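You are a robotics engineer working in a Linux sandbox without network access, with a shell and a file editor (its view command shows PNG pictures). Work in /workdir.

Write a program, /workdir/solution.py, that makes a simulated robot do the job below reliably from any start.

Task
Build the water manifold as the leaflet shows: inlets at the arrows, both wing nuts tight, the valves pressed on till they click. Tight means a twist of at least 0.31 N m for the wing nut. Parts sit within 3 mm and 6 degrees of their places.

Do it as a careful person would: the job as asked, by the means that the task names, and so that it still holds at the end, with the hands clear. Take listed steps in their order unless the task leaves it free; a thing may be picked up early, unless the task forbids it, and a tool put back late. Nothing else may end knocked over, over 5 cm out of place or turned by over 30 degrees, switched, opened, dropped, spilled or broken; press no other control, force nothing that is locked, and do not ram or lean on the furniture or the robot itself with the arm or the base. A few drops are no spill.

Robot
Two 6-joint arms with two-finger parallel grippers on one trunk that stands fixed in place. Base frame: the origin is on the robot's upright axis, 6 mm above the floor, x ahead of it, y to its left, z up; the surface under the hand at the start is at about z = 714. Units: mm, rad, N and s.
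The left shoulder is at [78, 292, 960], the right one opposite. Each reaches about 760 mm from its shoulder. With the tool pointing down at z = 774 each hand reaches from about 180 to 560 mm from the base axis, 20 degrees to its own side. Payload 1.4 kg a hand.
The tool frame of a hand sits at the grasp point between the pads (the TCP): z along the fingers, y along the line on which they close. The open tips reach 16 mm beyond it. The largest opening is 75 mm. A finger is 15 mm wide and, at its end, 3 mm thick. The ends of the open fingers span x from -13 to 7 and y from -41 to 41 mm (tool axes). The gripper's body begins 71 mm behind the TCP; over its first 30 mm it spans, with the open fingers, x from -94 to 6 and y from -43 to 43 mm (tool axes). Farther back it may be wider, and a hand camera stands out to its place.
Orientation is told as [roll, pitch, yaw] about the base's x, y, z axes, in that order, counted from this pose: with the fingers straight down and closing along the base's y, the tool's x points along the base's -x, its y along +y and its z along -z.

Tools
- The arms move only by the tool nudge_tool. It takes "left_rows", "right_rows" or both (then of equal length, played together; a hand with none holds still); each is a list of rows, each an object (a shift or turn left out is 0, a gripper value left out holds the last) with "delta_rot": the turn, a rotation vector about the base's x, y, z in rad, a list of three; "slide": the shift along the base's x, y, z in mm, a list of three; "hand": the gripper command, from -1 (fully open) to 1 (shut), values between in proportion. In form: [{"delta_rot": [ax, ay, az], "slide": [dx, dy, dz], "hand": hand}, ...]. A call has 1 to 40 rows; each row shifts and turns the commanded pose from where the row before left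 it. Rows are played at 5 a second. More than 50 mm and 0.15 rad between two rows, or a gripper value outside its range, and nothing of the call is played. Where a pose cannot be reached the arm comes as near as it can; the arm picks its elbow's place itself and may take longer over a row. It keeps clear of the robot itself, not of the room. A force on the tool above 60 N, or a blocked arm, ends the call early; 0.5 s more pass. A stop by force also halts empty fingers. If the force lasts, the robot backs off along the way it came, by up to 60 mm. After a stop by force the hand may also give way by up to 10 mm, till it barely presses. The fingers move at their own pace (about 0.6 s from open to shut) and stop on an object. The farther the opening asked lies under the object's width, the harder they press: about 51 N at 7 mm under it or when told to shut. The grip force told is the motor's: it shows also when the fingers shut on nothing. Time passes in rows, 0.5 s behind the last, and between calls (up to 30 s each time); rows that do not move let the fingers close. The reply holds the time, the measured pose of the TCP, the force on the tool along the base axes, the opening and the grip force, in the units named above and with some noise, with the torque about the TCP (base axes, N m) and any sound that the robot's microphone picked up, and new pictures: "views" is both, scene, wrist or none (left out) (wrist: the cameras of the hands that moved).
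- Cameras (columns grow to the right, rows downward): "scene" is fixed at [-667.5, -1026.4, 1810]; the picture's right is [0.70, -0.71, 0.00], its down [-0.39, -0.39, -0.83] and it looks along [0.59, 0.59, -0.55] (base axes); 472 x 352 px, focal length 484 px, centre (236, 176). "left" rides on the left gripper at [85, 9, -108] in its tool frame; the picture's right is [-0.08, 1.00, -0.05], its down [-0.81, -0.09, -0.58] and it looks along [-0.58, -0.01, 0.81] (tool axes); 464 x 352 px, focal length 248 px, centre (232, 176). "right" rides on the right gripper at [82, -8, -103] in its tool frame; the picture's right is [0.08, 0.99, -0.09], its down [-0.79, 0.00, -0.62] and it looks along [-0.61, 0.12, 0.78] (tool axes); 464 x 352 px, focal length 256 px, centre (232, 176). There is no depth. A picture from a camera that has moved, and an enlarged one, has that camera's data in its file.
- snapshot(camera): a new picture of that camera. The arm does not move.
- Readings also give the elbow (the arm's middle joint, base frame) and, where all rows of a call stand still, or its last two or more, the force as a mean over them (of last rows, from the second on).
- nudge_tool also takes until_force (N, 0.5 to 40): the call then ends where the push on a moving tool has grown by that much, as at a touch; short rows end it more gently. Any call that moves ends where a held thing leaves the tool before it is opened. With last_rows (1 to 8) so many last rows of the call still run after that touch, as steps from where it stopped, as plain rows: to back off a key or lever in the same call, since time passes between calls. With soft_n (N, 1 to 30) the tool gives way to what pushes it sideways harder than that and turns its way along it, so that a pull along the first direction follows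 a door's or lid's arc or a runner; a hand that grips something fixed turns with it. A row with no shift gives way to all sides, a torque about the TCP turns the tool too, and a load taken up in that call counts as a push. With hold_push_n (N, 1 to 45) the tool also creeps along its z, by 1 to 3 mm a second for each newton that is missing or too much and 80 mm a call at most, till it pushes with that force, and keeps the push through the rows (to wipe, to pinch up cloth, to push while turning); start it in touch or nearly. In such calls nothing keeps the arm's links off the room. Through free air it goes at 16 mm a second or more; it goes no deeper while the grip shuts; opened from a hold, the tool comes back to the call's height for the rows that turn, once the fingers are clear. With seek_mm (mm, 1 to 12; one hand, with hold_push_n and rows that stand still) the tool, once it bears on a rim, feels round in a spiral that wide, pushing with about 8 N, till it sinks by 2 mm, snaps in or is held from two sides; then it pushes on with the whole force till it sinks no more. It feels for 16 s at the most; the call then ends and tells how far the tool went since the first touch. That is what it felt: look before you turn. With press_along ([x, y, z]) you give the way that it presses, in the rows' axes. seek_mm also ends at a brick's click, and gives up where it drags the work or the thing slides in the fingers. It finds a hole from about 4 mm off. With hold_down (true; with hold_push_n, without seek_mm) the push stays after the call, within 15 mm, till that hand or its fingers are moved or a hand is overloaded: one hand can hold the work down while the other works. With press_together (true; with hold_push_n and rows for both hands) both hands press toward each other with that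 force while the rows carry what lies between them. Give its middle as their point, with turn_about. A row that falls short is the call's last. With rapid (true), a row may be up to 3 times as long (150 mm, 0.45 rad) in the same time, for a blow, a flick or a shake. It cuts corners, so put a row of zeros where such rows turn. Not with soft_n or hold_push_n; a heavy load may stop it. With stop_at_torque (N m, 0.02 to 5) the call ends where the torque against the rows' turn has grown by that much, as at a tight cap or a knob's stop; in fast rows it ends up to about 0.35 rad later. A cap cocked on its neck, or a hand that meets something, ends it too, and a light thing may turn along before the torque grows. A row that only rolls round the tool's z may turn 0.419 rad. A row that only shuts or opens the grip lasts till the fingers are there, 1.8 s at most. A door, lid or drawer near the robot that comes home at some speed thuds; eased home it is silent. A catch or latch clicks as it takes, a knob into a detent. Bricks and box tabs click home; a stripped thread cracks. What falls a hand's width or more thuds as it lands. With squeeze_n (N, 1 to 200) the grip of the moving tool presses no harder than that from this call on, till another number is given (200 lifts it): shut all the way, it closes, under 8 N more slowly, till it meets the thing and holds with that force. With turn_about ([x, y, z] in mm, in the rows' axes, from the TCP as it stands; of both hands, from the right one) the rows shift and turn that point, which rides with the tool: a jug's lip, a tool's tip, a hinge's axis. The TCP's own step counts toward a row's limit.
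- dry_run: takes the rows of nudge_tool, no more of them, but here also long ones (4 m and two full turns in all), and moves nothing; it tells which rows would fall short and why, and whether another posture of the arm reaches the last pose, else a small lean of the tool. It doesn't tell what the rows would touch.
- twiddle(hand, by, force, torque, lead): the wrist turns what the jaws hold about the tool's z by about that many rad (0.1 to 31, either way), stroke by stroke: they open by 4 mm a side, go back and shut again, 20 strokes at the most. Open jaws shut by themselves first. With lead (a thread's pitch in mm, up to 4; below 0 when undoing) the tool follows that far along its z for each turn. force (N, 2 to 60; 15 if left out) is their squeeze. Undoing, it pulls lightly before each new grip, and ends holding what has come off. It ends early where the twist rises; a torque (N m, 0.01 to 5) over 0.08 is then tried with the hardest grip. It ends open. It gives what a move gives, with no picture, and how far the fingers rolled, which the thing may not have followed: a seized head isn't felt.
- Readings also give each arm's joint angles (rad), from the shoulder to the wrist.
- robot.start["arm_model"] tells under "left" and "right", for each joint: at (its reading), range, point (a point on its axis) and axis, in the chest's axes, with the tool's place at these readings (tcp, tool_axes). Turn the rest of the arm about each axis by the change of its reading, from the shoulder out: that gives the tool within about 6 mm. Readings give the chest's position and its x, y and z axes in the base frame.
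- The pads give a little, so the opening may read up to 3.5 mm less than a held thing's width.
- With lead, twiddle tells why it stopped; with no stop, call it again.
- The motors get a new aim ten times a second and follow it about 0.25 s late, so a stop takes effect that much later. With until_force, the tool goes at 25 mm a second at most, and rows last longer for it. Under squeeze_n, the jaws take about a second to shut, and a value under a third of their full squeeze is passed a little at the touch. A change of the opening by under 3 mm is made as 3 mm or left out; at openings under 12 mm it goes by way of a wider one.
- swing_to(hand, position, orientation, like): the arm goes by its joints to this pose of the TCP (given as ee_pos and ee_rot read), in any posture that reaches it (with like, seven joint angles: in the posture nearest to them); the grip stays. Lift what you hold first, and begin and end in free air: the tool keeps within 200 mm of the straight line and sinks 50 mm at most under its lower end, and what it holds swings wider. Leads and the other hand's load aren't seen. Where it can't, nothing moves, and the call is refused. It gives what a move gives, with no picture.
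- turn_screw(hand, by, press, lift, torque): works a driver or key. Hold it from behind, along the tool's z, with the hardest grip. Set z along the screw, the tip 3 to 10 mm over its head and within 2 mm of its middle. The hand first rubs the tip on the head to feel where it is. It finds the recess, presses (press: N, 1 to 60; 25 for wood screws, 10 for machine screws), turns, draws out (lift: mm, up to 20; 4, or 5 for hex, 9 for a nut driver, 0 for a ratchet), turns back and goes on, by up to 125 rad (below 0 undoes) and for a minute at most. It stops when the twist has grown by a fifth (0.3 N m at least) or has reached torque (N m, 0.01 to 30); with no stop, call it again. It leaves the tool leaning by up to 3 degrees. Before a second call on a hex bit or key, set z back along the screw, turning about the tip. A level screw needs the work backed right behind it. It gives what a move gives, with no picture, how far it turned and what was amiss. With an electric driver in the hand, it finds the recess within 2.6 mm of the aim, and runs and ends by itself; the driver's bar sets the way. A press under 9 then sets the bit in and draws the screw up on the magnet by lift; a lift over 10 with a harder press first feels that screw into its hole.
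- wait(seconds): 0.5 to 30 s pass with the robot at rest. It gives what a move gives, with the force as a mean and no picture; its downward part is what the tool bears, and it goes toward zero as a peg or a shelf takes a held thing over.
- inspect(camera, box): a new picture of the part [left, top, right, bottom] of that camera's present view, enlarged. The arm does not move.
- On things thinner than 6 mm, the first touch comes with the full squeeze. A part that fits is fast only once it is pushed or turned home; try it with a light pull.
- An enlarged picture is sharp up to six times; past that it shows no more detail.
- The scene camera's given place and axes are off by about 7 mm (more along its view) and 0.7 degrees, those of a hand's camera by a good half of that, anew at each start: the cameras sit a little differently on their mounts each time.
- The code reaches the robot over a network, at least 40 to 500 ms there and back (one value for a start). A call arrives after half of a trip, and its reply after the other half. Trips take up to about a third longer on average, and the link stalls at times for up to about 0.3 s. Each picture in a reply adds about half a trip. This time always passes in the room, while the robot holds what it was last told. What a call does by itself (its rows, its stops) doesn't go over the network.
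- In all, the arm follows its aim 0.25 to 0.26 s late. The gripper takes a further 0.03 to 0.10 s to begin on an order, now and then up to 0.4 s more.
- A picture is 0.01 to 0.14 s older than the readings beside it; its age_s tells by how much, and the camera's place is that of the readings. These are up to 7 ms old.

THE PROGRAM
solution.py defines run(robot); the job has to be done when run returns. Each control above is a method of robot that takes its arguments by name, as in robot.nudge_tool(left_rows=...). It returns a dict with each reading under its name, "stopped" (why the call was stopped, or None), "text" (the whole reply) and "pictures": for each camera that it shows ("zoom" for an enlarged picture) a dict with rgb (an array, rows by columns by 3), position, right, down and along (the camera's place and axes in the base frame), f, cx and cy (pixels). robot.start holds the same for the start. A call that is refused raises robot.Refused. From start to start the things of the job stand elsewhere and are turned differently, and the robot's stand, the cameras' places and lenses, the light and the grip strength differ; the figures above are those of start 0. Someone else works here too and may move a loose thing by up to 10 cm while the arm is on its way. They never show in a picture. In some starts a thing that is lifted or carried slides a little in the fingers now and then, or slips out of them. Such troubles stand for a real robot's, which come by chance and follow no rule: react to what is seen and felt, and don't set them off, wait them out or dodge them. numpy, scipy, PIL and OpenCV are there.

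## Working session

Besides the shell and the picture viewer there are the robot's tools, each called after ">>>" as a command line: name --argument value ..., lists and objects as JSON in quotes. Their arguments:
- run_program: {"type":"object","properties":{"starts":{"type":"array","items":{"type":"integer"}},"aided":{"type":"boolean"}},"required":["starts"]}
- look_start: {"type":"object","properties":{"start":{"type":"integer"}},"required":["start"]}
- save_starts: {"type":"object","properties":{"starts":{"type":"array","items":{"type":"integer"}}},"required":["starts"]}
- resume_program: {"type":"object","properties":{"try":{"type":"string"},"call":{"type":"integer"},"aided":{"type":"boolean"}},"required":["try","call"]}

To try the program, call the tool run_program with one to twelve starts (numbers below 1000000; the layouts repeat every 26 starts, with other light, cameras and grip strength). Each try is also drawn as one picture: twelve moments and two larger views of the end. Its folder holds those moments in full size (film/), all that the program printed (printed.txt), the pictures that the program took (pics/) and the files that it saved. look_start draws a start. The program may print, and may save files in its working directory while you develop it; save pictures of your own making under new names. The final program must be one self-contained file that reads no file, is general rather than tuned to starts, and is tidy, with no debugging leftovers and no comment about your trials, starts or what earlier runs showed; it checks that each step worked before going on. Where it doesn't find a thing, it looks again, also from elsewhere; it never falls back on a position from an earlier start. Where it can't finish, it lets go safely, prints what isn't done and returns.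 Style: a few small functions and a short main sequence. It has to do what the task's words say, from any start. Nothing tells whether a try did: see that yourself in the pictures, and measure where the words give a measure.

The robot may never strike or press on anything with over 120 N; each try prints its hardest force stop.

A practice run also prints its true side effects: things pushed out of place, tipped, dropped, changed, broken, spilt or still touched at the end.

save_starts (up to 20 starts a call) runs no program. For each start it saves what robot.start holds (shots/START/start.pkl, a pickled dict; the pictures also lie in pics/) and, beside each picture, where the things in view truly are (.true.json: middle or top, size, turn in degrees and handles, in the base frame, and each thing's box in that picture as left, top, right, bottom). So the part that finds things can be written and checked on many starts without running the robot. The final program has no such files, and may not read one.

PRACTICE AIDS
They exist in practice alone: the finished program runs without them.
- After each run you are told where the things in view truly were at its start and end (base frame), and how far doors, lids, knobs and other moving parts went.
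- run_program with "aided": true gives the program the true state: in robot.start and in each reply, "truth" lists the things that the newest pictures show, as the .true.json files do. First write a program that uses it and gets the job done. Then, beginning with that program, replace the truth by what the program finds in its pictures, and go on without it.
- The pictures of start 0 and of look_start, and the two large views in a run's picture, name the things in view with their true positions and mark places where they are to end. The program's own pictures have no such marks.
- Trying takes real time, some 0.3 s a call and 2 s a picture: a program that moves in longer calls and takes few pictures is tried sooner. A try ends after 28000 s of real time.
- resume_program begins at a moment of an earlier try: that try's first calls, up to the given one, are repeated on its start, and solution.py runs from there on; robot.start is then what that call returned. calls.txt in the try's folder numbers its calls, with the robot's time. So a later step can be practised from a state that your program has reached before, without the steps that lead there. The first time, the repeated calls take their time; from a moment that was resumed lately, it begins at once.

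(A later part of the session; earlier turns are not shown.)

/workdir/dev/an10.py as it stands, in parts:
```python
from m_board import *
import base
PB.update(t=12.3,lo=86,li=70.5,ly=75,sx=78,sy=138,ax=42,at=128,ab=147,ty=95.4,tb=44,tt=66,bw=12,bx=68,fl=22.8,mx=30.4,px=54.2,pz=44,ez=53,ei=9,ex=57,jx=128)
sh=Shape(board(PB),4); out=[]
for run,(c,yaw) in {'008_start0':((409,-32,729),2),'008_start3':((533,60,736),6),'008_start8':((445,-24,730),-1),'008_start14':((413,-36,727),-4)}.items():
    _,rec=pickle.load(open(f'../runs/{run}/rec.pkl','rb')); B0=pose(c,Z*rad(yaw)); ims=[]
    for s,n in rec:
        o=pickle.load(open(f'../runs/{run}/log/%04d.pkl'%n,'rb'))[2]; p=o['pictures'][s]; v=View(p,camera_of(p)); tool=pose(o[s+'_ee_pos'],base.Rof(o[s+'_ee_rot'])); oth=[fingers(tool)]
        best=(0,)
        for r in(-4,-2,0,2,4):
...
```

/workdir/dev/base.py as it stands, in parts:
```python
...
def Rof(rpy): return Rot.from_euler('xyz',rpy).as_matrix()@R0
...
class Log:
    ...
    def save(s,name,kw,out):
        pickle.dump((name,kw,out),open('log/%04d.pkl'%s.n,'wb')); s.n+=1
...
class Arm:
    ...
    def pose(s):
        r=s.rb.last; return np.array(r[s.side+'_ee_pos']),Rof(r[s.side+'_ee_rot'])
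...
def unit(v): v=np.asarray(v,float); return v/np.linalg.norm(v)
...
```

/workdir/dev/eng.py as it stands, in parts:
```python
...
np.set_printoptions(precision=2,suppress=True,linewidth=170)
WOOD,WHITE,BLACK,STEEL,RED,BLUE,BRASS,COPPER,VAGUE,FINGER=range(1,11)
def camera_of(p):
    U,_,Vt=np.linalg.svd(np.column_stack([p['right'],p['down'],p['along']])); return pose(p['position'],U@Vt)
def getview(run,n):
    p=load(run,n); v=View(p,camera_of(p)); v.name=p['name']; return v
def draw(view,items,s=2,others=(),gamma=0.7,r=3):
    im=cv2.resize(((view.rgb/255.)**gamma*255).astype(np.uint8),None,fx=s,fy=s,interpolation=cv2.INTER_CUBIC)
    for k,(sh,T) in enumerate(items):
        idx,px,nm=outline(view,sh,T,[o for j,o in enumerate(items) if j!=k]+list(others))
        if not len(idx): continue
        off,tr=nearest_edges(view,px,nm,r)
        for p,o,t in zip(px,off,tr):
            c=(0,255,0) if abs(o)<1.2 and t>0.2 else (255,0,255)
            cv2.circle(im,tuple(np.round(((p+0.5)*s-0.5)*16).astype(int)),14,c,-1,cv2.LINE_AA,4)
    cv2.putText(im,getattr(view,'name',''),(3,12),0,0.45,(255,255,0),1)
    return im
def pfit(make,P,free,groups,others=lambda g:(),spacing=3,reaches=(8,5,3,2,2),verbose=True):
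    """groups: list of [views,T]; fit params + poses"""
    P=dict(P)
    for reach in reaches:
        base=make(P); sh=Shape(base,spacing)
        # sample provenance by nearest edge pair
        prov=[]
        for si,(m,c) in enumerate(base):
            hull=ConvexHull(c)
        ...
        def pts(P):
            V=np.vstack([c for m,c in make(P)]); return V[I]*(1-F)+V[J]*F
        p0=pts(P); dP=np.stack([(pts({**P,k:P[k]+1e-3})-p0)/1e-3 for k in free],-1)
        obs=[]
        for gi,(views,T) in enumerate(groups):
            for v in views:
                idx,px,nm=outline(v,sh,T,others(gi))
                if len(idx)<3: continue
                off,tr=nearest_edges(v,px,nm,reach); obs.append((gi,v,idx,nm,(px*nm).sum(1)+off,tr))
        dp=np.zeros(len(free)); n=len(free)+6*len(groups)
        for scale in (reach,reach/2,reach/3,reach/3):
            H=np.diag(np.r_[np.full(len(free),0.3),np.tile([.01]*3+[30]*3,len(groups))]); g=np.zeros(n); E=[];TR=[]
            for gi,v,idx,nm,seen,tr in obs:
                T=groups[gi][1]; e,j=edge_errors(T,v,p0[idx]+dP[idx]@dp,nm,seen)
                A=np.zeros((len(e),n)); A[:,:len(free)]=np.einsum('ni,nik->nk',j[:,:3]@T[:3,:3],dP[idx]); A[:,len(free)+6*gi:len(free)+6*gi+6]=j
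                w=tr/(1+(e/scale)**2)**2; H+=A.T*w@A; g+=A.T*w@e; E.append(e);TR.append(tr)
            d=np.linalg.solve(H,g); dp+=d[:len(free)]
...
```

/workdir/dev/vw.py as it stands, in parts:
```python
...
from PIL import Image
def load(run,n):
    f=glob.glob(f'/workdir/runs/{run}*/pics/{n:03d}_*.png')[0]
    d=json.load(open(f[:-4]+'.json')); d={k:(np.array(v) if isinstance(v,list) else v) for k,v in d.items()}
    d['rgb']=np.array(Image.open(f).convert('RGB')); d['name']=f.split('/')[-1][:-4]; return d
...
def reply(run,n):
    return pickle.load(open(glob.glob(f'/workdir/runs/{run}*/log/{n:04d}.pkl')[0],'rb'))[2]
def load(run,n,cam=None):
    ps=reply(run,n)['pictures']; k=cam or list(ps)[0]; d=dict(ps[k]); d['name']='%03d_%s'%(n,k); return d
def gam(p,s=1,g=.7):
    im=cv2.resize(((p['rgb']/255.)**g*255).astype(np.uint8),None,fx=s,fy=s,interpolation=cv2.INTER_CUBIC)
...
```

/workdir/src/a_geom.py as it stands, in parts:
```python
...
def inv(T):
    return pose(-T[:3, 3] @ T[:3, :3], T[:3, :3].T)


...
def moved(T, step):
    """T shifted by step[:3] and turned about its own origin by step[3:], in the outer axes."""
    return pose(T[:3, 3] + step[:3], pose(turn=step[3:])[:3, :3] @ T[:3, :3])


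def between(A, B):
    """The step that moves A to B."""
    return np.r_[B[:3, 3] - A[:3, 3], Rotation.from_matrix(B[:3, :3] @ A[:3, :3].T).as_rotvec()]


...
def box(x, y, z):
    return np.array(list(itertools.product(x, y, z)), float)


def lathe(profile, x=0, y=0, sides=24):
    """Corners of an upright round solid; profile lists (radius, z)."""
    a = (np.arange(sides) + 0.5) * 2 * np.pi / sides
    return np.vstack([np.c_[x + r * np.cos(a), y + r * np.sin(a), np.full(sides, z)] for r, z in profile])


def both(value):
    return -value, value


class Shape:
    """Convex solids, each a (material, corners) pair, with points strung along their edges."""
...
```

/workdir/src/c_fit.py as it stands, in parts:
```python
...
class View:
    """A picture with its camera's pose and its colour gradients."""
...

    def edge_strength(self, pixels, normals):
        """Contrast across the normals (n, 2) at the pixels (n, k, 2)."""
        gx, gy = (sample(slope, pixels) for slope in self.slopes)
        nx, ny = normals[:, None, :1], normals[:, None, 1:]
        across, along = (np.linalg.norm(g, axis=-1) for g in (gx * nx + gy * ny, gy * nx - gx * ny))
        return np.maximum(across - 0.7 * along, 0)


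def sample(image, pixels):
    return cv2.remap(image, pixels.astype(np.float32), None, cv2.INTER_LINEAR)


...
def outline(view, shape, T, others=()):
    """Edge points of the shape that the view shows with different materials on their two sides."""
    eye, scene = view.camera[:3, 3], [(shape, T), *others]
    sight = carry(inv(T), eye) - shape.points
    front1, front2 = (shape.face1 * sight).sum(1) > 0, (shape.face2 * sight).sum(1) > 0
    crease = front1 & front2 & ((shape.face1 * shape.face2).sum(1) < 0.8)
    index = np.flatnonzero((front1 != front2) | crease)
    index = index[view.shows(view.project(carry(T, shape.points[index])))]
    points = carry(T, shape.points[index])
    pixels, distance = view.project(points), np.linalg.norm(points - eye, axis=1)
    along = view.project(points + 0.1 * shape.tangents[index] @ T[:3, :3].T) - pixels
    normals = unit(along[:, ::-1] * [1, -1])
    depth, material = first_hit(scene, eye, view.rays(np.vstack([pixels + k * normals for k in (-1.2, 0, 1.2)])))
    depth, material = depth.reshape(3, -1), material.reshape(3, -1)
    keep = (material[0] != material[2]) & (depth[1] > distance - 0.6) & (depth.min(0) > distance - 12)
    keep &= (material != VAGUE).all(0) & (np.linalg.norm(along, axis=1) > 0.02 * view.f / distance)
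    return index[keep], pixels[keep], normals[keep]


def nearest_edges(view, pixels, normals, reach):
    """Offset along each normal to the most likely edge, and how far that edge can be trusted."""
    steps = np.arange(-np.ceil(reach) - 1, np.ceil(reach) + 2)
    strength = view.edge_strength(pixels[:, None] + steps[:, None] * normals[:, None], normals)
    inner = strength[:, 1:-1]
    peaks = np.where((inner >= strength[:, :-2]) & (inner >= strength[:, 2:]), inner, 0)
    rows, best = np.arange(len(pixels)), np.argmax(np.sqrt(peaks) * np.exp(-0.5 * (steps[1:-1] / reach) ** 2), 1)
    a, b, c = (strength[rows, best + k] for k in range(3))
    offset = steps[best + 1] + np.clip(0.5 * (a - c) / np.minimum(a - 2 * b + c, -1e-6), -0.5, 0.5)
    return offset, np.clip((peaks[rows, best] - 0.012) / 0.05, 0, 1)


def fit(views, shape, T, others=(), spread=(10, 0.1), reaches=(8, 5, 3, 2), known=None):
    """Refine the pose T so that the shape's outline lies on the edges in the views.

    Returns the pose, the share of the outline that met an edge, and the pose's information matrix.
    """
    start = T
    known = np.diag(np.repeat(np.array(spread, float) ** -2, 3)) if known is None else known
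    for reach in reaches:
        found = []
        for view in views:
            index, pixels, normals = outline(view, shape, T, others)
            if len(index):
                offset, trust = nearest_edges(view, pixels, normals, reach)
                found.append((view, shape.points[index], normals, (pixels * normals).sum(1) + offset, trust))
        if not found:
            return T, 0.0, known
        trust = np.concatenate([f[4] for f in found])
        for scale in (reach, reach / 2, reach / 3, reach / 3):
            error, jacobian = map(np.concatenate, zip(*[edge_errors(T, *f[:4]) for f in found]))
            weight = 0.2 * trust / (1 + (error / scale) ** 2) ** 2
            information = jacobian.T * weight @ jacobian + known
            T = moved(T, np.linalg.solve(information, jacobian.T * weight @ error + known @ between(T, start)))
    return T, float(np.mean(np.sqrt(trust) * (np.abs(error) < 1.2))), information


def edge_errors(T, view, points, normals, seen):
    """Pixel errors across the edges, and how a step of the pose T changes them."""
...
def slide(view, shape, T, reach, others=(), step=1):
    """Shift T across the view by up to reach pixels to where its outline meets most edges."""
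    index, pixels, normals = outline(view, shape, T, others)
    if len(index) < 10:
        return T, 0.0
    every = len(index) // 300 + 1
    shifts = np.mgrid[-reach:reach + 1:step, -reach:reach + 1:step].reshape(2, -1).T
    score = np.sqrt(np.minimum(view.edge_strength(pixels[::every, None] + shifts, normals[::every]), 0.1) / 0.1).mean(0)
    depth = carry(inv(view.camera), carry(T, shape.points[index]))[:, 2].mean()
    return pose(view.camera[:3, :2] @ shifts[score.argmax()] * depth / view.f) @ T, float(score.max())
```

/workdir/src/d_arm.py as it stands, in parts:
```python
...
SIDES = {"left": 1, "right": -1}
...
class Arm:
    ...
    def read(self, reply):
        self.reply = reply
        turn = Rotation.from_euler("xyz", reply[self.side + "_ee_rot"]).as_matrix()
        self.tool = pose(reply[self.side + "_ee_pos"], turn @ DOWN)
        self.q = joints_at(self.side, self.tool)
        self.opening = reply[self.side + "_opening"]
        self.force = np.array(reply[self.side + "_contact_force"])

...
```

View /workdir/pics/m.png

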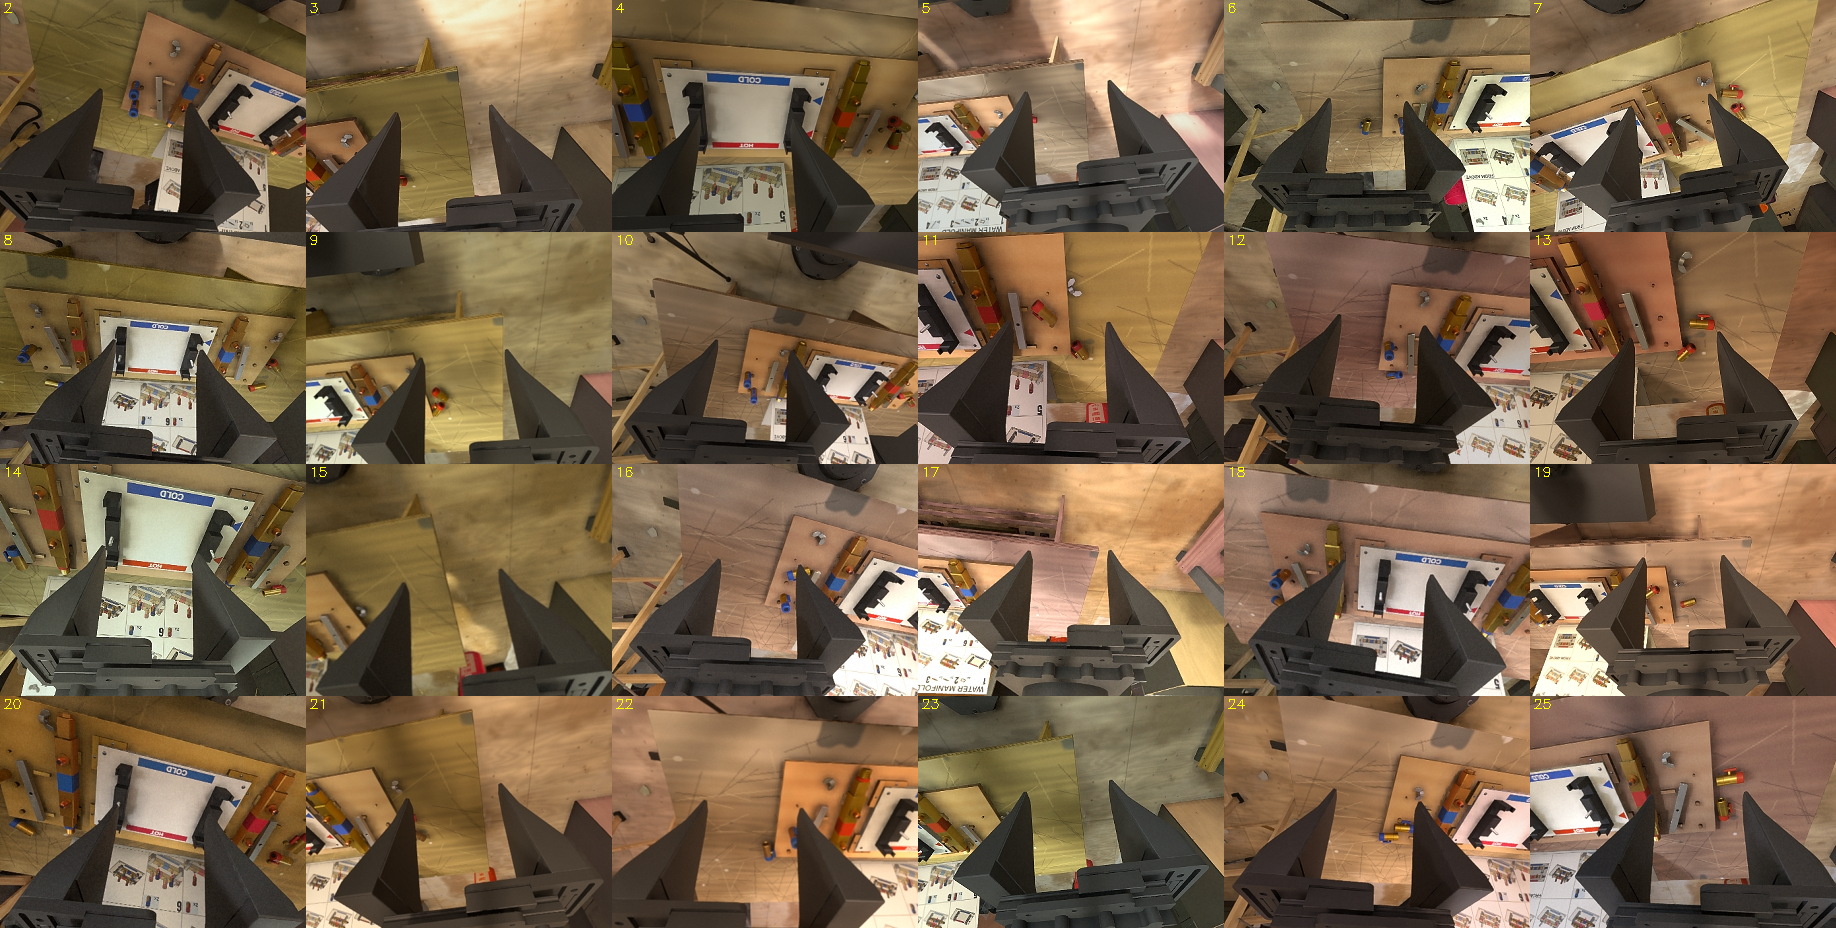

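```bash
cd /workdir; python3 - <<'E'
import re
s=open('src/c_fit.py').read()
s=s.replace('''    def edge_strength(self, pixels, normals):
        """Contrast across the normals (n, 2) at the pixels (n, k, 2)."""
        gx, gy = (sample(slope, pixels) for slope in self.slopes)
        nx, ny = normals[:, None, :1], normals[:, None, 1:]
        across, along = (np.linalg.norm(g, axis=-1) for g in (gx * nx + gy * ny, gy * nx - gx * ny))
        return np.maximum(across - 0.7 * along, 0)
''','''    def edge_strength(self, pixels, normals, change):
        """Contrast across the normals (n, 2) at the pixels (n, k, 2), where it suits the expected change of tone."""
        gx, gy = (sample(slope, pixels) for slope in self.slopes)
        nx, ny = normals[:, None, :1], normals[:, None, 1:]
        across, along = gx * nx + gy * ny, gy * nx - gx * ny
        size = np.sqrt(np.vecdot(across, across)) + 1e-6
        suits = np.where(change.any(1)[:, None], np.vecdot(across, change[:, None]) / size, 1)
        return np.maximum(size - 0.7 * np.sqrt(np.vecdot(along, along)), 0) * np.clip((suits + 0.1) / 0.6, 0, 1)
''')
s=s.replace('''    return index[keep], pixels[keep], normals[keep]
''','''    return index[keep], pixels[keep], normals[keep], unit(TONES[material[2, keep]] - TONES[material[0, keep]])
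''')
s=s.replace('def nearest_edges(view, pixels, normals, reach):','def nearest_edges(view, pixels, normals, change, reach):')
s=s.replace('steps[:, None] * normals[:, None], normals)','steps[:, None] * normals[:, None], normals, change)')
s=s.replace('index, pixels, normals = outline(view, shape, T, others)','index, pixels, normals, change = outline(view, shape, T, others)')
s=s.replace('nearest_edges(view, pixels, normals, reach)\n                found','nearest_edges(view, pixels, normals, change, reach)\n                found')
s=s.replace('''    score = np.sqrt(np.minimum(view.edge_strength(pixels[::every, None] + shifts, normals[::every]), 0.1) / 0.1).mean(0)
''','''    strength = view.edge_strength(pixels[::every, None] + shifts, normals[::every], change[::every])
    score = np.sqrt(np.minimum(strength, 0.1) / 0.1).mean(0)
''')
open('src/c_fit.py','w').write(s)
s=open('dev/eng.py').read()
s=s.replace("WOOD,WHITE,BLACK,STEEL,RED,BLUE,BRASS,COPPER,VAGUE,FINGER=range(1,11)","""TABLE,WOOD,WHITE,BLACK,STEEL,RED,BLUE,BRASS,COPPER,VAGUE,FINGER,GREY,BORE=range(13)
TONES=np.array([(0,0,0),(0,0,0),(.6,-.3,.6),(-.8,-.3,.6),(.0,-.3,.6),(-.4,1.2,.1),(-.3,-.9,1.5),(-.1,0,-.6),(0,.4,-.2),(0,0,0),(-.6,-.3,.6),(.1,-.3,.6),(-.9,-.3,.6)])""")
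s=s.replace("idx,px,nm=outline","idx,px,nm,ch=outline").replace("nearest_edges(view,px,nm,r)","nearest_edges(view,px,nm,ch,r)").replace("nearest_edges(v,px,nm,reach)","nearest_edges(v,px,nm,ch,reach)")
s+='''
import base
def tool_of(r,s): return pose(r[s+'_ee_pos'],base.Rof(r[s+'_ee_rot']))
def toolpose(run,n,side):
    for k in range(n,-1,-1):
        o=reply(run,k)
        if side+'_ee_pos' in o: return tool_of(o,side),o[side+'_opening']
'''
open('dev/eng.py','w').write(s)
E
cd dev; cat > m_finger.py <<'E'
from eng import *
PF=dict(xa=6,xb=-8,t0=2.5,z1=-6,xb1=-27,t1=6,z2=-45,xb2=-62,t2=20,g0=0,g1=0,g2=1,xa2=6,c=1.0)
def finger(p,o=75):
    S=[]
    for s in(-1,1):
        sec=lambda xa,xb,g,t,z:box((xb,xa),(s*(o/2+g),s*(o/2+t)),(z,))
        a=sec(p['xa']-p['c'],p['xb'],p['g0'],p['t0'],16); a2=sec(p['xa'],p['xb']-1,p['g0'],p['t0']+.3,14.5)
        b=sec(p['xa'],p['xb1'],p['g1'],p['t1'],p['z1']); c=sec(p['xa2'],p['xb2'],p['g2'],p['t2'],p['z2'])
        S+=[(FINGER,np.vstack([a,a2,b])),(FINGER,np.vstack([b,c]))]
    return S
def rest():
    return Shape([(VAGUE,box((-96,10),(-75,75),(-43,-100)))],50)
if __name__=='__main__':
    G=[]
    for st in range(0,30):
        r=pickle.load(open(f'/workdir/shots/{st}/start.pkl','rb'))
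        for s in SIDES:
            p=r['pictures'][s]; v=View(p,inv(tool_of(r,s))@camera_of(p)); v.name=f'{st}{s}'; G.append([[v],np.eye(4)])
    P=PF; R=rest()
    for it in range(3):
        sh=Shape(finger(P),2); Q=[]
        for g in G:
            T,_=slide(g[0][0],sh,np.eye(4),20,[(R,np.eye(4))]); g[1],q,_=fit(g[0],sh,T,[(R,T)],(4,.01),(8,5,3,2)); Q.append(q)
        D=np.array([between(np.eye(4),g[1]) for g in G])*[1,1,1,57,57,57]; print(D.mean(0),D.std(0),np.sort(Q)[:12])
        P=pfit(finger,P,['xb','t0','z1','xb1','t1','xb2','t2','g1','g2','c'],G,lambda g:[(R,G[g][1])],2,(3,2,2))
        D=np.array([between(np.eye(4),g[1]) for g in G])*[1,1,1,57,57,57]; print(D.mean(0),D.std(0))
    sh=Shape(finger(P),2)
    save([draw(G[i][0][0],[(sh,G[i][1])],2,[(R,G[i][1])]) for i in np.argsort(Q)[[0,1,2,30]]])
E
python3 m_finger.py
```

```text
[ 1.3   0.74 -3.18 -0.01 -0.07  0.01] [3.2  2.41 2.92 0.09 0.05 0.06] [0.41 0.46 0.56 0.56 0.58 0.62 0.65 0.68 0.7  0.71 0.72 0.72]
xb=-4.47(0.28), t0=2.98(0.19), z1=-7.79(0.30), xb1=-22.81(0.26), t1=8.38(0.17), xb2=-63.06(1.73), t2=26.50(0.45), g1=0.41(0.14), g2=6.48(0.57), c=-0.73(0.26) | inl 0.94 med 0.10
[-0.64  0.77 -2.59 -0.11  3.54  0.01] [3.73 2.45 4.05 0.64 0.53 0.6 ]
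[-1.32  0.89 -2.79 -0.01  0.11  0.01] [3.68 2.46 3.52 0.08 0.04 0.06] [0.26 0.51 0.61 0.65 0.67 0.69 0.7  0.71 0.72 0.72 0.72 0.73]
xb=-3.69(0.39), t0=2.44(0.07), z1=-7.28(0.32), xb1=-21.89(0.26), t1=8.67(0.20), xb2=-63.70(1.70), t2=26.57(0.41), g1=0.37(0.12), g2=6.23(0.51), c=-1.47(0.37) | inl 0.93 med 0.10
[-1.08  0.97 -2.75 -0.02  2.72  0.19] [3.65 2.58 4.   0.68 0.41 0.97]
[-1.82  0.89 -2.73 -0.02  0.11  0.01] [3.68 2.46 3.54 0.09 0.04 0.07] [0.26 0.52 0.6  0.6  0.61 0.67 0.69 0.7  0.7  0.71 0.72 0.73]
xb=-3.48(0.38), t0=2.43(0.07), z1=-6.75(0.31), xb1=-21.13(0.26), t1=8.87(0.20), xb2=-62.45(1.68), t2=27.59(0.41), g1=0.41(0.11), g2=6.07(0.48), c=-1.60(0.37) | inl 0.93 med 0.10
[-1.38  0.97 -2.72 -0.02  3.49  0.19] [3.65 2.6  4.   0.77 0.43 1.01]
```

```bash
cd /workdir/dev; python3 - <<'E'
s=open('eng.py').read()
a=s.index('def pfit'); b=s.index('import base')
s=s[:a]+'''def pfit(make,P,free,groups,others=lambda g,v:(),spacing=3,reaches=(8,5,3,2,2),verbose=True,prior=(10,.18),pw=0.3):
    """groups: list of [views,T]; fit params + poses; a view may carry .key for make(P,*key)"""
    P=dict(P); T0=[g[1] for g in groups]
    for reach in reaches:
        M={}
        for key in {getattr(v,'key',()) for g in groups for v in g[0]}:
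            base=make(P,*key); sh=Shape(base,spacing); prov=[]
            for si,(m,c) in enumerate(base):
                hull=ConvexHull(c)
                for face,k in itertools.product(range(len(hull.simplices)),range(3)):
                    o=hull.neighbors[face,k]
                    if o>face and hull.equations[face,:3]@hull.equations[o,:3]<0.9999:
                        i,j=np.delete(hull.simplices[face],k); n=int(np.linalg.norm(c[j]-c[i])/spacing)+1
                        prov+=[(si,i,j,(t+.5)/n) for t in range(n)]
            offs=np.cumsum([0]+[len(c) for m,c in base]); prov=np.array(prov)
            I=(offs[prov[:,0].astype(int)]+prov[:,1]).astype(int);J=(offs[prov[:,0].astype(int)]+prov[:,2]).astype(int);F=prov[:,3:]
            def pts(P):
                V=np.vstack([c for m,c in make(P,*key)]); return V[I]*(1-F)+V[J]*F
            p0=pts(P); M[key]=sh,p0,np.stack([(pts({**P,k:P[k]+1e-3})-p0)/1e-3 for k in free],-1)
        obs=[]
        for gi,(views,T) in enumerate(groups):
            for v in views:
                sh,p0,dP=M[getattr(v,'key',())]
                idx,px,nm,ch=outline(v,sh,T,others(gi,v))
                if len(idx)<3: continue
                off,tr=nearest_edges(v,px,nm,ch,reach); obs.append((gi,v,p0[idx],dP[idx],nm,(px*nm).sum(1)+off,tr))
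        dp=np.zeros(len(free)); nf=len(free); n=nf+6*len(groups); pr=np.repeat(np.array(prior,float)**-2,3)
        for scale in (reach,reach/2,reach/3,reach/3):
            H=np.diag(np.r_[np.full(nf,pw),np.tile(pr,len(groups))]); g=np.r_[np.zeros(nf),np.concatenate([pr*between(G[1],T) for G,T in zip(groups,T0)])]; E=[];TR=[]
            for gi,v,p0,dP,nm,seen,tr in obs:
                T=groups[gi][1]; e,j=edge_errors(T,v,p0+dP@dp,nm,seen)
                A=np.c_[np.einsum('ni,nik->nk',j[:,:3]@T[:3,:3],dP),j]; ix=np.r_[0:nf,nf+6*gi:nf+6*gi+6]
                w=tr/(1+(e/scale)**2)**2; H[np.ix_(ix,ix)]+=A.T*w@A; g[ix]+=A.T*w@e; E.append(e);TR.append(tr)
            d=np.linalg.solve(H,g); dp+=d[:nf]
            for gi in range(len(groups)): groups[gi][1]=moved(groups[gi][1],d[nf+6*gi:][:6])
        for k,v in zip(free,dp): P[k]+=v
    sd=np.sqrt(np.diag(np.linalg.inv(H)))[:nf]
    E=np.concatenate(E);TR=np.concatenate(TR)
    if verbose: print(', '.join('%s=%.2f(%.2f)'%(k,P[k],s) for k,s in zip(free,sd)),'| inl %.2f med %.2f'%(np.mean((abs(E)<1.2)&(TR>.2)),np.median(abs(E[TR>.2]))))
    return P
'''+s[b:]
open('eng.py','w').write(s)
s=open('m_finger.py').read()
s=s[:s.index("if __name__")]+'''if __name__=='__main__':
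    G=[];R=rest()
    for s,ns in(('right',(26,27,28,31,32,33,36,37,38,41,42)),('left',(62,63,64,67,68,69,72,73,74,77,78))):
        vs=[]
        for n in ns:
            p=load('010',n); T,o=toolpose('010',n,s); v=View(p,inv(T)@camera_of(p)); v.key=(round(o*2)/2,); v.name=p['name']; vs.append(v)
        T,_=slide(vs[0],Shape(finger(PF),2),np.eye(4),20,[(R,np.eye(4))]); G.append([vs,fit(vs[:1],Shape(finger(PF),2),T,[(R,T)],(4,.005))[0]])
    P=PF
    for r in((12,10,8,5,3,2),(3,2,2)):
        P=pfit(finger,P,['xb','t0','z1','xb1','t1','xb2','t2','g0','g1','g2','xa2'],G,lambda g,v:[(R,G[g][1])],1.5,r,prior=(10,.002))
        print([between(np.eye(4),g[1])*[1,1,1,57,57,57] for g in G])
    save([draw(v,[(Shape(finger(P,*v.key),1.5),G[g][1])],1.3,[(R,G[g][1])]) for g,i in((0,0),(0,1),(0,7),(0,10),(1,2),(1,7)) for v in[G[g][0][i]]],cols=3)
'''
open('m_finger.py','w').write(s)
E
python3 m_finger.py
```

```text
xb=-5.94(0.25), t0=2.66(0.04), z1=-11.40(0.17), xb1=-26.54(0.22), t1=7.59(0.06), xb2=-67.43(1.82), t2=19.00(0.15), g0=0.32(0.03), g1=0.34(0.04), g2=19.08(1.75), xa2=8.26(0.19) | inl 0.73 med 0.52
[array([ 3.67,  0.67, -1.25, -0.41,  0.1 ,  0.52]), array([ 3.88,  2.43, -8.84,  0.26, -0.07, -0.11])]
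xb=-5.73(0.25), t0=2.70(0.04), z1=-11.73(0.17), xb1=-26.99(0.23), t1=7.72(0.06), xb2=-66.74(1.82), t2=21.20(0.27), g0=0.27(0.03), g1=0.42(0.04), g2=20.80(1.81), xa2=6.28(0.30) | inl 0.72 med 0.47
[array([ 3.61,  0.74, -1.12, -0.39,  0.11,  0.62]), array([ 3.81,  2.44, -8.81,  0.29, -0.04, -0.07])]
```

View /workdir/pics/m.png

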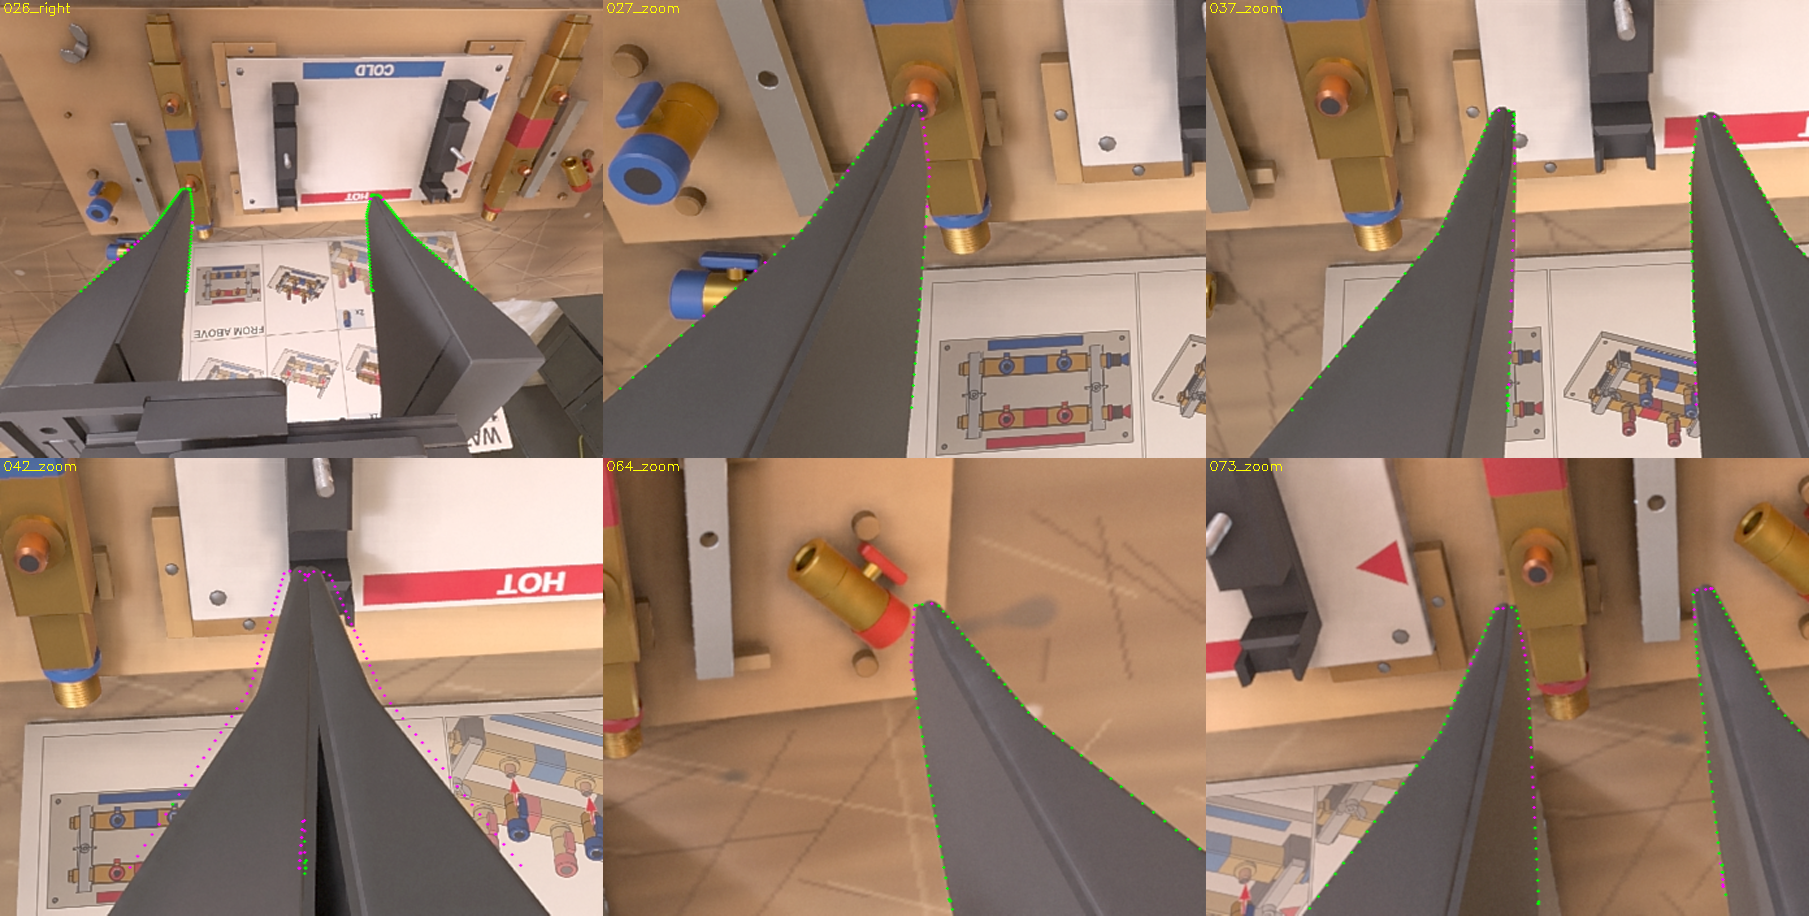

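```bash
cd /workdir/dev; python3 - <<'E'
s=open('m_finger.py').read()
s=s.replace(",41,42)",")").replace(",77,78)",")").replace("'g2',","").replace("(0,10)","(0,4)").replace("g2=1,","g2=0.4,").replace("'xa2']","'xa2']")
s+='''    D=[];Q=[];sh=Shape(finger(P),2)
    for st in range(0,30):
        r=pickle.load(open(f'/workdir/shots/{st}/start.pkl','rb'))
        for s in SIDES:
            p=r['pictures'][s]; v=View(p,inv(tool_of(r,s))@camera_of(p))
            T,_=slide(v,sh,np.eye(4),20,[(R,np.eye(4))]); T,q,_=fit([v],sh,T,[(R,T)],(6,.005),(8,5,3,2)); Q.append(q); D.append(between(np.eye(4),T)*[1,1,1,57,57,57])
    D=np.array(D);Q=np.array(Q); print(np.sort(Q)[:10]); D=D[Q>.6]; print(D.mean(0),np.median(D,0),D.std(0)); print(D[:,:3].min(0),D[:,:3].max(0))
'''
open('m_finger.py','w').write(s)
E
python3 m_finger.py
```

```text
xb=-5.74(0.25), t0=2.69(0.04), z1=-11.74(0.18), xb1=-26.67(0.26), t1=7.70(0.06), xb2=-28.29(1.82), t2=21.93(0.24), g0=0.27(0.03), g1=0.35(0.04), xa2=5.52(0.28) | inl 0.86 med 0.44
[array([ 3.68,  0.69, -1.32, -0.34,  0.02,  0.5 ]), array([ 3.83,  2.48, -8.77,  0.25, -0.01, -0.03])]
xb=-5.54(0.25), t0=2.69(0.04), z1=-12.01(0.18), xb1=-27.20(0.27), t1=7.79(0.06), xb2=-26.04(1.82), t2=21.90(0.24), g0=0.25(0.03), g1=0.42(0.04), xa2=5.62(0.28) | inl 0.86 med 0.39
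[array([ 3.62,  0.74, -1.19, -0.35,  0.07,  0.64]), array([ 3.79,  2.47, -8.7 ,  0.31, -0.03, -0.01])]
[0.61 0.63 0.74 0.78 0.83 0.84 0.85 0.85 0.85 0.85]
[ 0.53  0.8  -1.44 -0.02 -0.01  0.01] [ 0.54  1.   -1.08 -0.02 -0.01  0.01] [3.61 2.48 3.98 0.06 0.01 0.03]
[-9.73 -6.8  -9.79] [9.27 7.61 6.81]
```

```bash
cd /workdir/dev; cat > m_board.py <<'E'
from eng import *
import m_finger
PF=dict(xa=6,xb=-5.6,t0=2.7,z1=-12,xb1=-27,t1=7.8,z2=-45,xb2=-60,t2=22,g0=.25,g1=.4,g2=.4,xa2=5.6,c=1.0)
PB=dict(t=12,lo=86,li=70.5,ly=75,sx=78,sy=138,sr=4,ax=42,aw=10,at=128,ab=147,ty=95.4,tb=44,tt=66,tr=3.1,bw=12,bx=68,fl=22.8,mx=30.4,px=54.2,pz=44,ez=53,ei=9,ex=57,jx=128,jn=128,jy=360,jt=15,ch=3,pc=1)
def board(p):
    t=p['t']; c=p['pc']; S=[(WOOD,box((-p['jn'],p['jx']),both(p['jy']),(-p['jt'],0))),(WHITE,box(both(90-c),both(150-c),(t-1,t))),(VAGUE,box(both(90-c-.2),both(150-c-.2),(0,t-1)))]
    S[1]=(WHITE,box(both(90-c),both(150-c),(t-1,t)))
    for s,col in((-1,BLUE),(1,RED)):
        S.append((col,box((s*p['li'],s*p['lo']),both(p['ly']),(t-1,t+.05))))
        S.append((col,np.array([(x,y,z) for x,y in((s*p['ax'],p['at']),(s*p['ax']-p['aw'],p['ab']),(s*p['ax']+p['aw'],p['ab'])) for z in(t-1,t+.05)])))
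        y=s*p['ty']; w=(y-p['bw'],y+p['bw'])
        S.append((BLACK,box(both(p['bx']),w,(t,p['fl']))))
        c=p['ch']
        S.append((BLACK,np.vstack([box(both(p['mx']),w,(t,p['tb']-c)),box(both(p['mx']-c),(w[0]+c,w[1]-c),(p['tb'],))])))
        S.append((STEEL,lathe([(p['tr'],p['tb']-1),(p['tr'],p['tt']-.6),(p['tr']-.6,p['tt'])],0,y,16)))
        for u in(-1,1):
            S.append((GREY,lathe([(p['sr'],t-1),(p['sr'],t+.3)],u*p['sx'],s*p['sy'],8)))
            S.append((BLACK,box((u*p['px'],u*p['bx']),w,(t,p['pz']))))
            for k in(-1,1): S.append((BLACK,box((u*p['ex'],u*p['bx']),(y+k*p['ei'],y+k*p['bw']),(p['pz']-1,p['ez']))))
            S.append((WOOD,box((u*90,u*102),(s*112,s*162),(0,8)))); S.append((WOOD,box((u*46,u*102),(s*150,s*162),(0,8))))
    return S
def fingers(tool,o=75):
    out=[]
    for s in(-1,1):
        out.append((VAGUE,np.vstack([box((-17,11),(s*(o/2-5),s*(o/2+9)),(21,)),box((-70,14),(s*(o/2-5),s*(o/2+34)),(-70,))])))
    out.append((VAGUE,box((-96,12),(-70,70),(-64,-100))))
    return Shape(out,50),tool
if __name__=='__main__':
    sets=[('right',10,11,12,13),('right',15,16,17,18),('right',21,22,23,24),('right',3,),('left',50,51,52,53),('right',26,27)]
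    G=[];O=[]
    for s,T in pickle.load(open('boardT.pkl','rb')):
        G.append([[getview('006',n) for n in s[1:]],T]);O.append([fingers(toolpose('006',s[1],s[0])[0])])
    for run,side,n,q,tr,tt,T,B0,p in pickle.load(open('cal.pkl','rb'))[::2]:
        G.append([[View(p,camera_of(p))],T]); O.append([fingers(tr)])
    P=pfit(board,PB,[k for k in PB if k not in('ch','pc')],G,lambda g,v:O[g],reaches=(4,3,2,2))
    sh=Shape(board(P),3)
    save([draw(G[i][0][k],[(sh,G[i][1])],1.3,O[i]) for i,k in((0,0),(1,2),(2,1),(9,0),(20,0),(40,0))],cols=3)
    pickle.dump((P,[T for v,T in G]),open('board2.pkl','wb'))
E
time python3 m_board.py
```

```text
Traceback (most recent call last):
  File "/workdir/dev/m_board.py", line 32, in <module>
    G.append([[getview('006',n) for n in s[1:]],T]);O.append([fingers(toolpose('006',s[1],s[0])[0])])
               ~~~~~~~^^^^^^^^^
  File "/workdir/dev/eng.py", line 11, in getview
    p=load(run,n); v=View(p,camera_of(p)); v.name=p['name']; return v
  File "/workdir/dev/vw.py", line 22, in load
    ps=reply(run,n)['pictures']; k=cam or list(ps)[0]; d=dict(ps[k]); d['name']='%03d_%s'%(n,k); return d
                                          ~~~~~~~~^^^
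IndexError: list index out of range

real	0m0.271s
user	0m0.415s
sys	0m0.035s
```

View /workdir/pics/m.png

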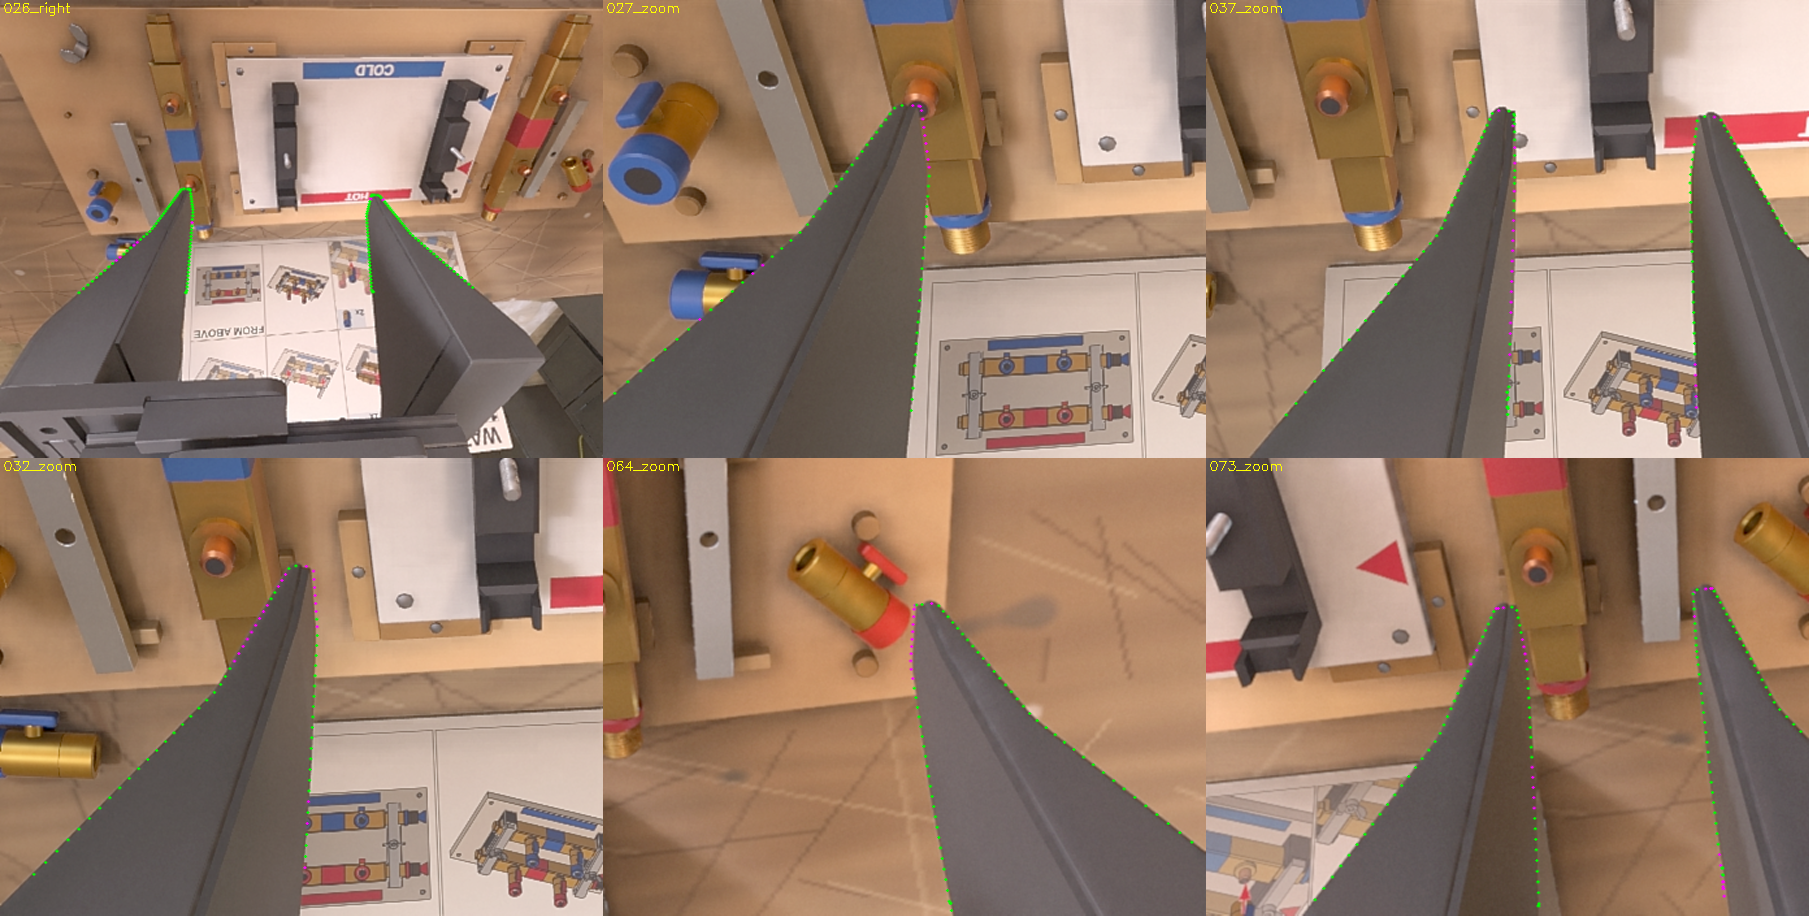

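```bash
cd /workdir/dev; python3 - <<'E'
s=open('vw.py').read()
s=s.replace("def load(run,n):\n    f=glob","def loadpic(run,n):\n    f=glob",1).replace("def load(run,n,cam=None):\n","def load(run,n,cam=None):\n    if run=='006': return loadpic(run,n)\n")
open('vw.py','w').write(s)
E
head -70 ../runs/006_start0/calls.txt | cut -c1-40 | tr '\n' ';' | cut -c1-1500; python3 -c "
from vw import *
for n in range(0,70):
    try: o=reply('006',n); print(n,list(o['pictures']),end=' ')
    except Exception as e: pass"
```

```text
1 1.6 s nudge_tool;2 4.1 s nudge_tool;3 4.9 s nudge_tool;4 5.0 s inspect;5 5.1 s inspect;6 5.2 s inspect;7 5.2 s inspect;8 6.8 s nudge_tool;9 7.6 s nudge_tool;10 7.7 s inspect;11 7.8 s inspect;12 7.8 s inspect;13 8.8 s nudge_tool;14 9.6 s nudge_tool;15 9.7 s inspect;16 9.8 s inspect;17 9.9 s inspect;18 12.5 s nudge_tool;19 13.2 s nudge_tool;20 13.3 s inspect;21 13.4 s inspect;22 13.5 s inspect;23 16.2 s nudge_tool;24 16.9 s nudge_tool;25 17.0 s inspect;26 17.1 s inspect;27 17.2 s inspect;28 17.3 s inspect;29 17.4 s inspect;30 17.4 s inspect;31 18.6 s nudge_tool;32 19.4 s nudge_tool;33 19.5 s inspect;34 21.3 s nudge_tool;35 22.0 s nudge_tool;36 22.1 s inspect;37 25.3 s nudge_tool;38 26.1 s nudge_tool;39 26.1 s inspect;40 28.2 s nudge_tool;41 28.9 s nudge_tool;42 29.0 s inspect;43 31.5 s nudge_tool;44 34.1 s nudge_tool;45 34.8 s nudge_tool;46 34.9 s inspect;47 35.0 s inspect;48 35.1 s inspect;49 37.5 s nudge_tool;50 38.2 s nudge_tool;51 38.3 s inspect;52 38.4 s inspect;53 38.5 s inspect;54 39.9 s nudge_tool;55 40.6 s nudge_tool;56 40.7 s inspect;57 40.8 s inspect;58 42.0 s nudge_tool;59 42.8 s nudge_tool;60 42.9 s inspect;
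0 ['scene', 'right', 'left'] 1 [] 2 [] 3 ['right'] 4 ['zoom'] 5 ['zoom'] 6 ['zoom'] 7 ['zoom'] 8 [] 9 ['right'] 10 ['zoom'] 11 ['zoom'] 12 ['zoom'] 13 [] 14 ['right'] 15 ['zoom'] 16 ['zoom'] 17 ['zoom'] 18 [] 19 ['right'] 20 ['zoom'] 21 ['zoom'] 22 ['zoom'] 23 [] 24 ['right'] 25 ['zoom'] 26 ['zoom'] 27 ['zoom'] 28 ['zoom'] 29 ['zoom'] 30 ['zoom'] 31 [] 32 ['right'] 33 ['zoom'] 34 [] 35 ['right'] 36 ['zoom'] 37 [] 38 ['right'] 39 ['zoom'] 40 [] 41 ['right'] 42 ['zoom'] 43 [] 44 [] 45 ['left'] 46 ['zoom'] 47 ['zoom'] 48 ['zoom'] 49 [] 50 ['left'] 51 ['zoom'] 52 ['zoom'] 53 ['zoom'] 54 [] 55 ['left'] 56 ['zoom'] 57 ['zoom'] 58 [] 59 ['left'] 60 ['zoom'] 
```

```bash
cd /workdir/dev; sed -i "/if run=='006': return loadpic/d" vw.py; python3 - <<'E'
s=open('m_board.py').read()
s=s.replace("sets=[('right',10,11,12,13),('right',15,16,17,18),('right',21,22,23,24),('right',3,),('left',50,51,52,53),('right',26,27)]","sets=[('right',9,10,11,12),('right',14,15,16,17),('right',19,20,21,22),('right',3,),('left',45,46,47,48),('right',24,25)]")
s=s.replace("for s,T in pickle.load(open('boardT.pkl','rb')):","for s,(_,T) in zip(sets,pickle.load(open('boardT.pkl','rb'))):")
open('m_board.py','w').write(s)
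E
time python3 m_board.py
```

```text
t=16.15(0.07), lo=84.84(0.03), li=69.96(0.02), ly=74.15(0.05), sx=77.51(0.06), sy=137.21(0.06), sr=3.80(0.04), ax=41.68(0.05), aw=9.97(0.11), at=126.91(0.18), ab=145.61(0.08), ty=94.58(0.02), tb=47.85(0.08), tt=69.63(0.10), tr=3.15(0.02), bw=11.58(0.01), bx=67.03(0.02), fl=26.53(0.11), mx=29.99(0.05), px=53.92(0.07), pz=46.78(0.12), ez=55.86(0.10), ei=8.72(0.05), ex=57.02(0.07), jx=129.15(0.08), jn=129.15(0.03), jy=357.81(0.14), jt=0.04(0.07) | inl 0.93 med 0.19
real	0m5.423s
user	0m6.138s
sys	0m0.403s
```

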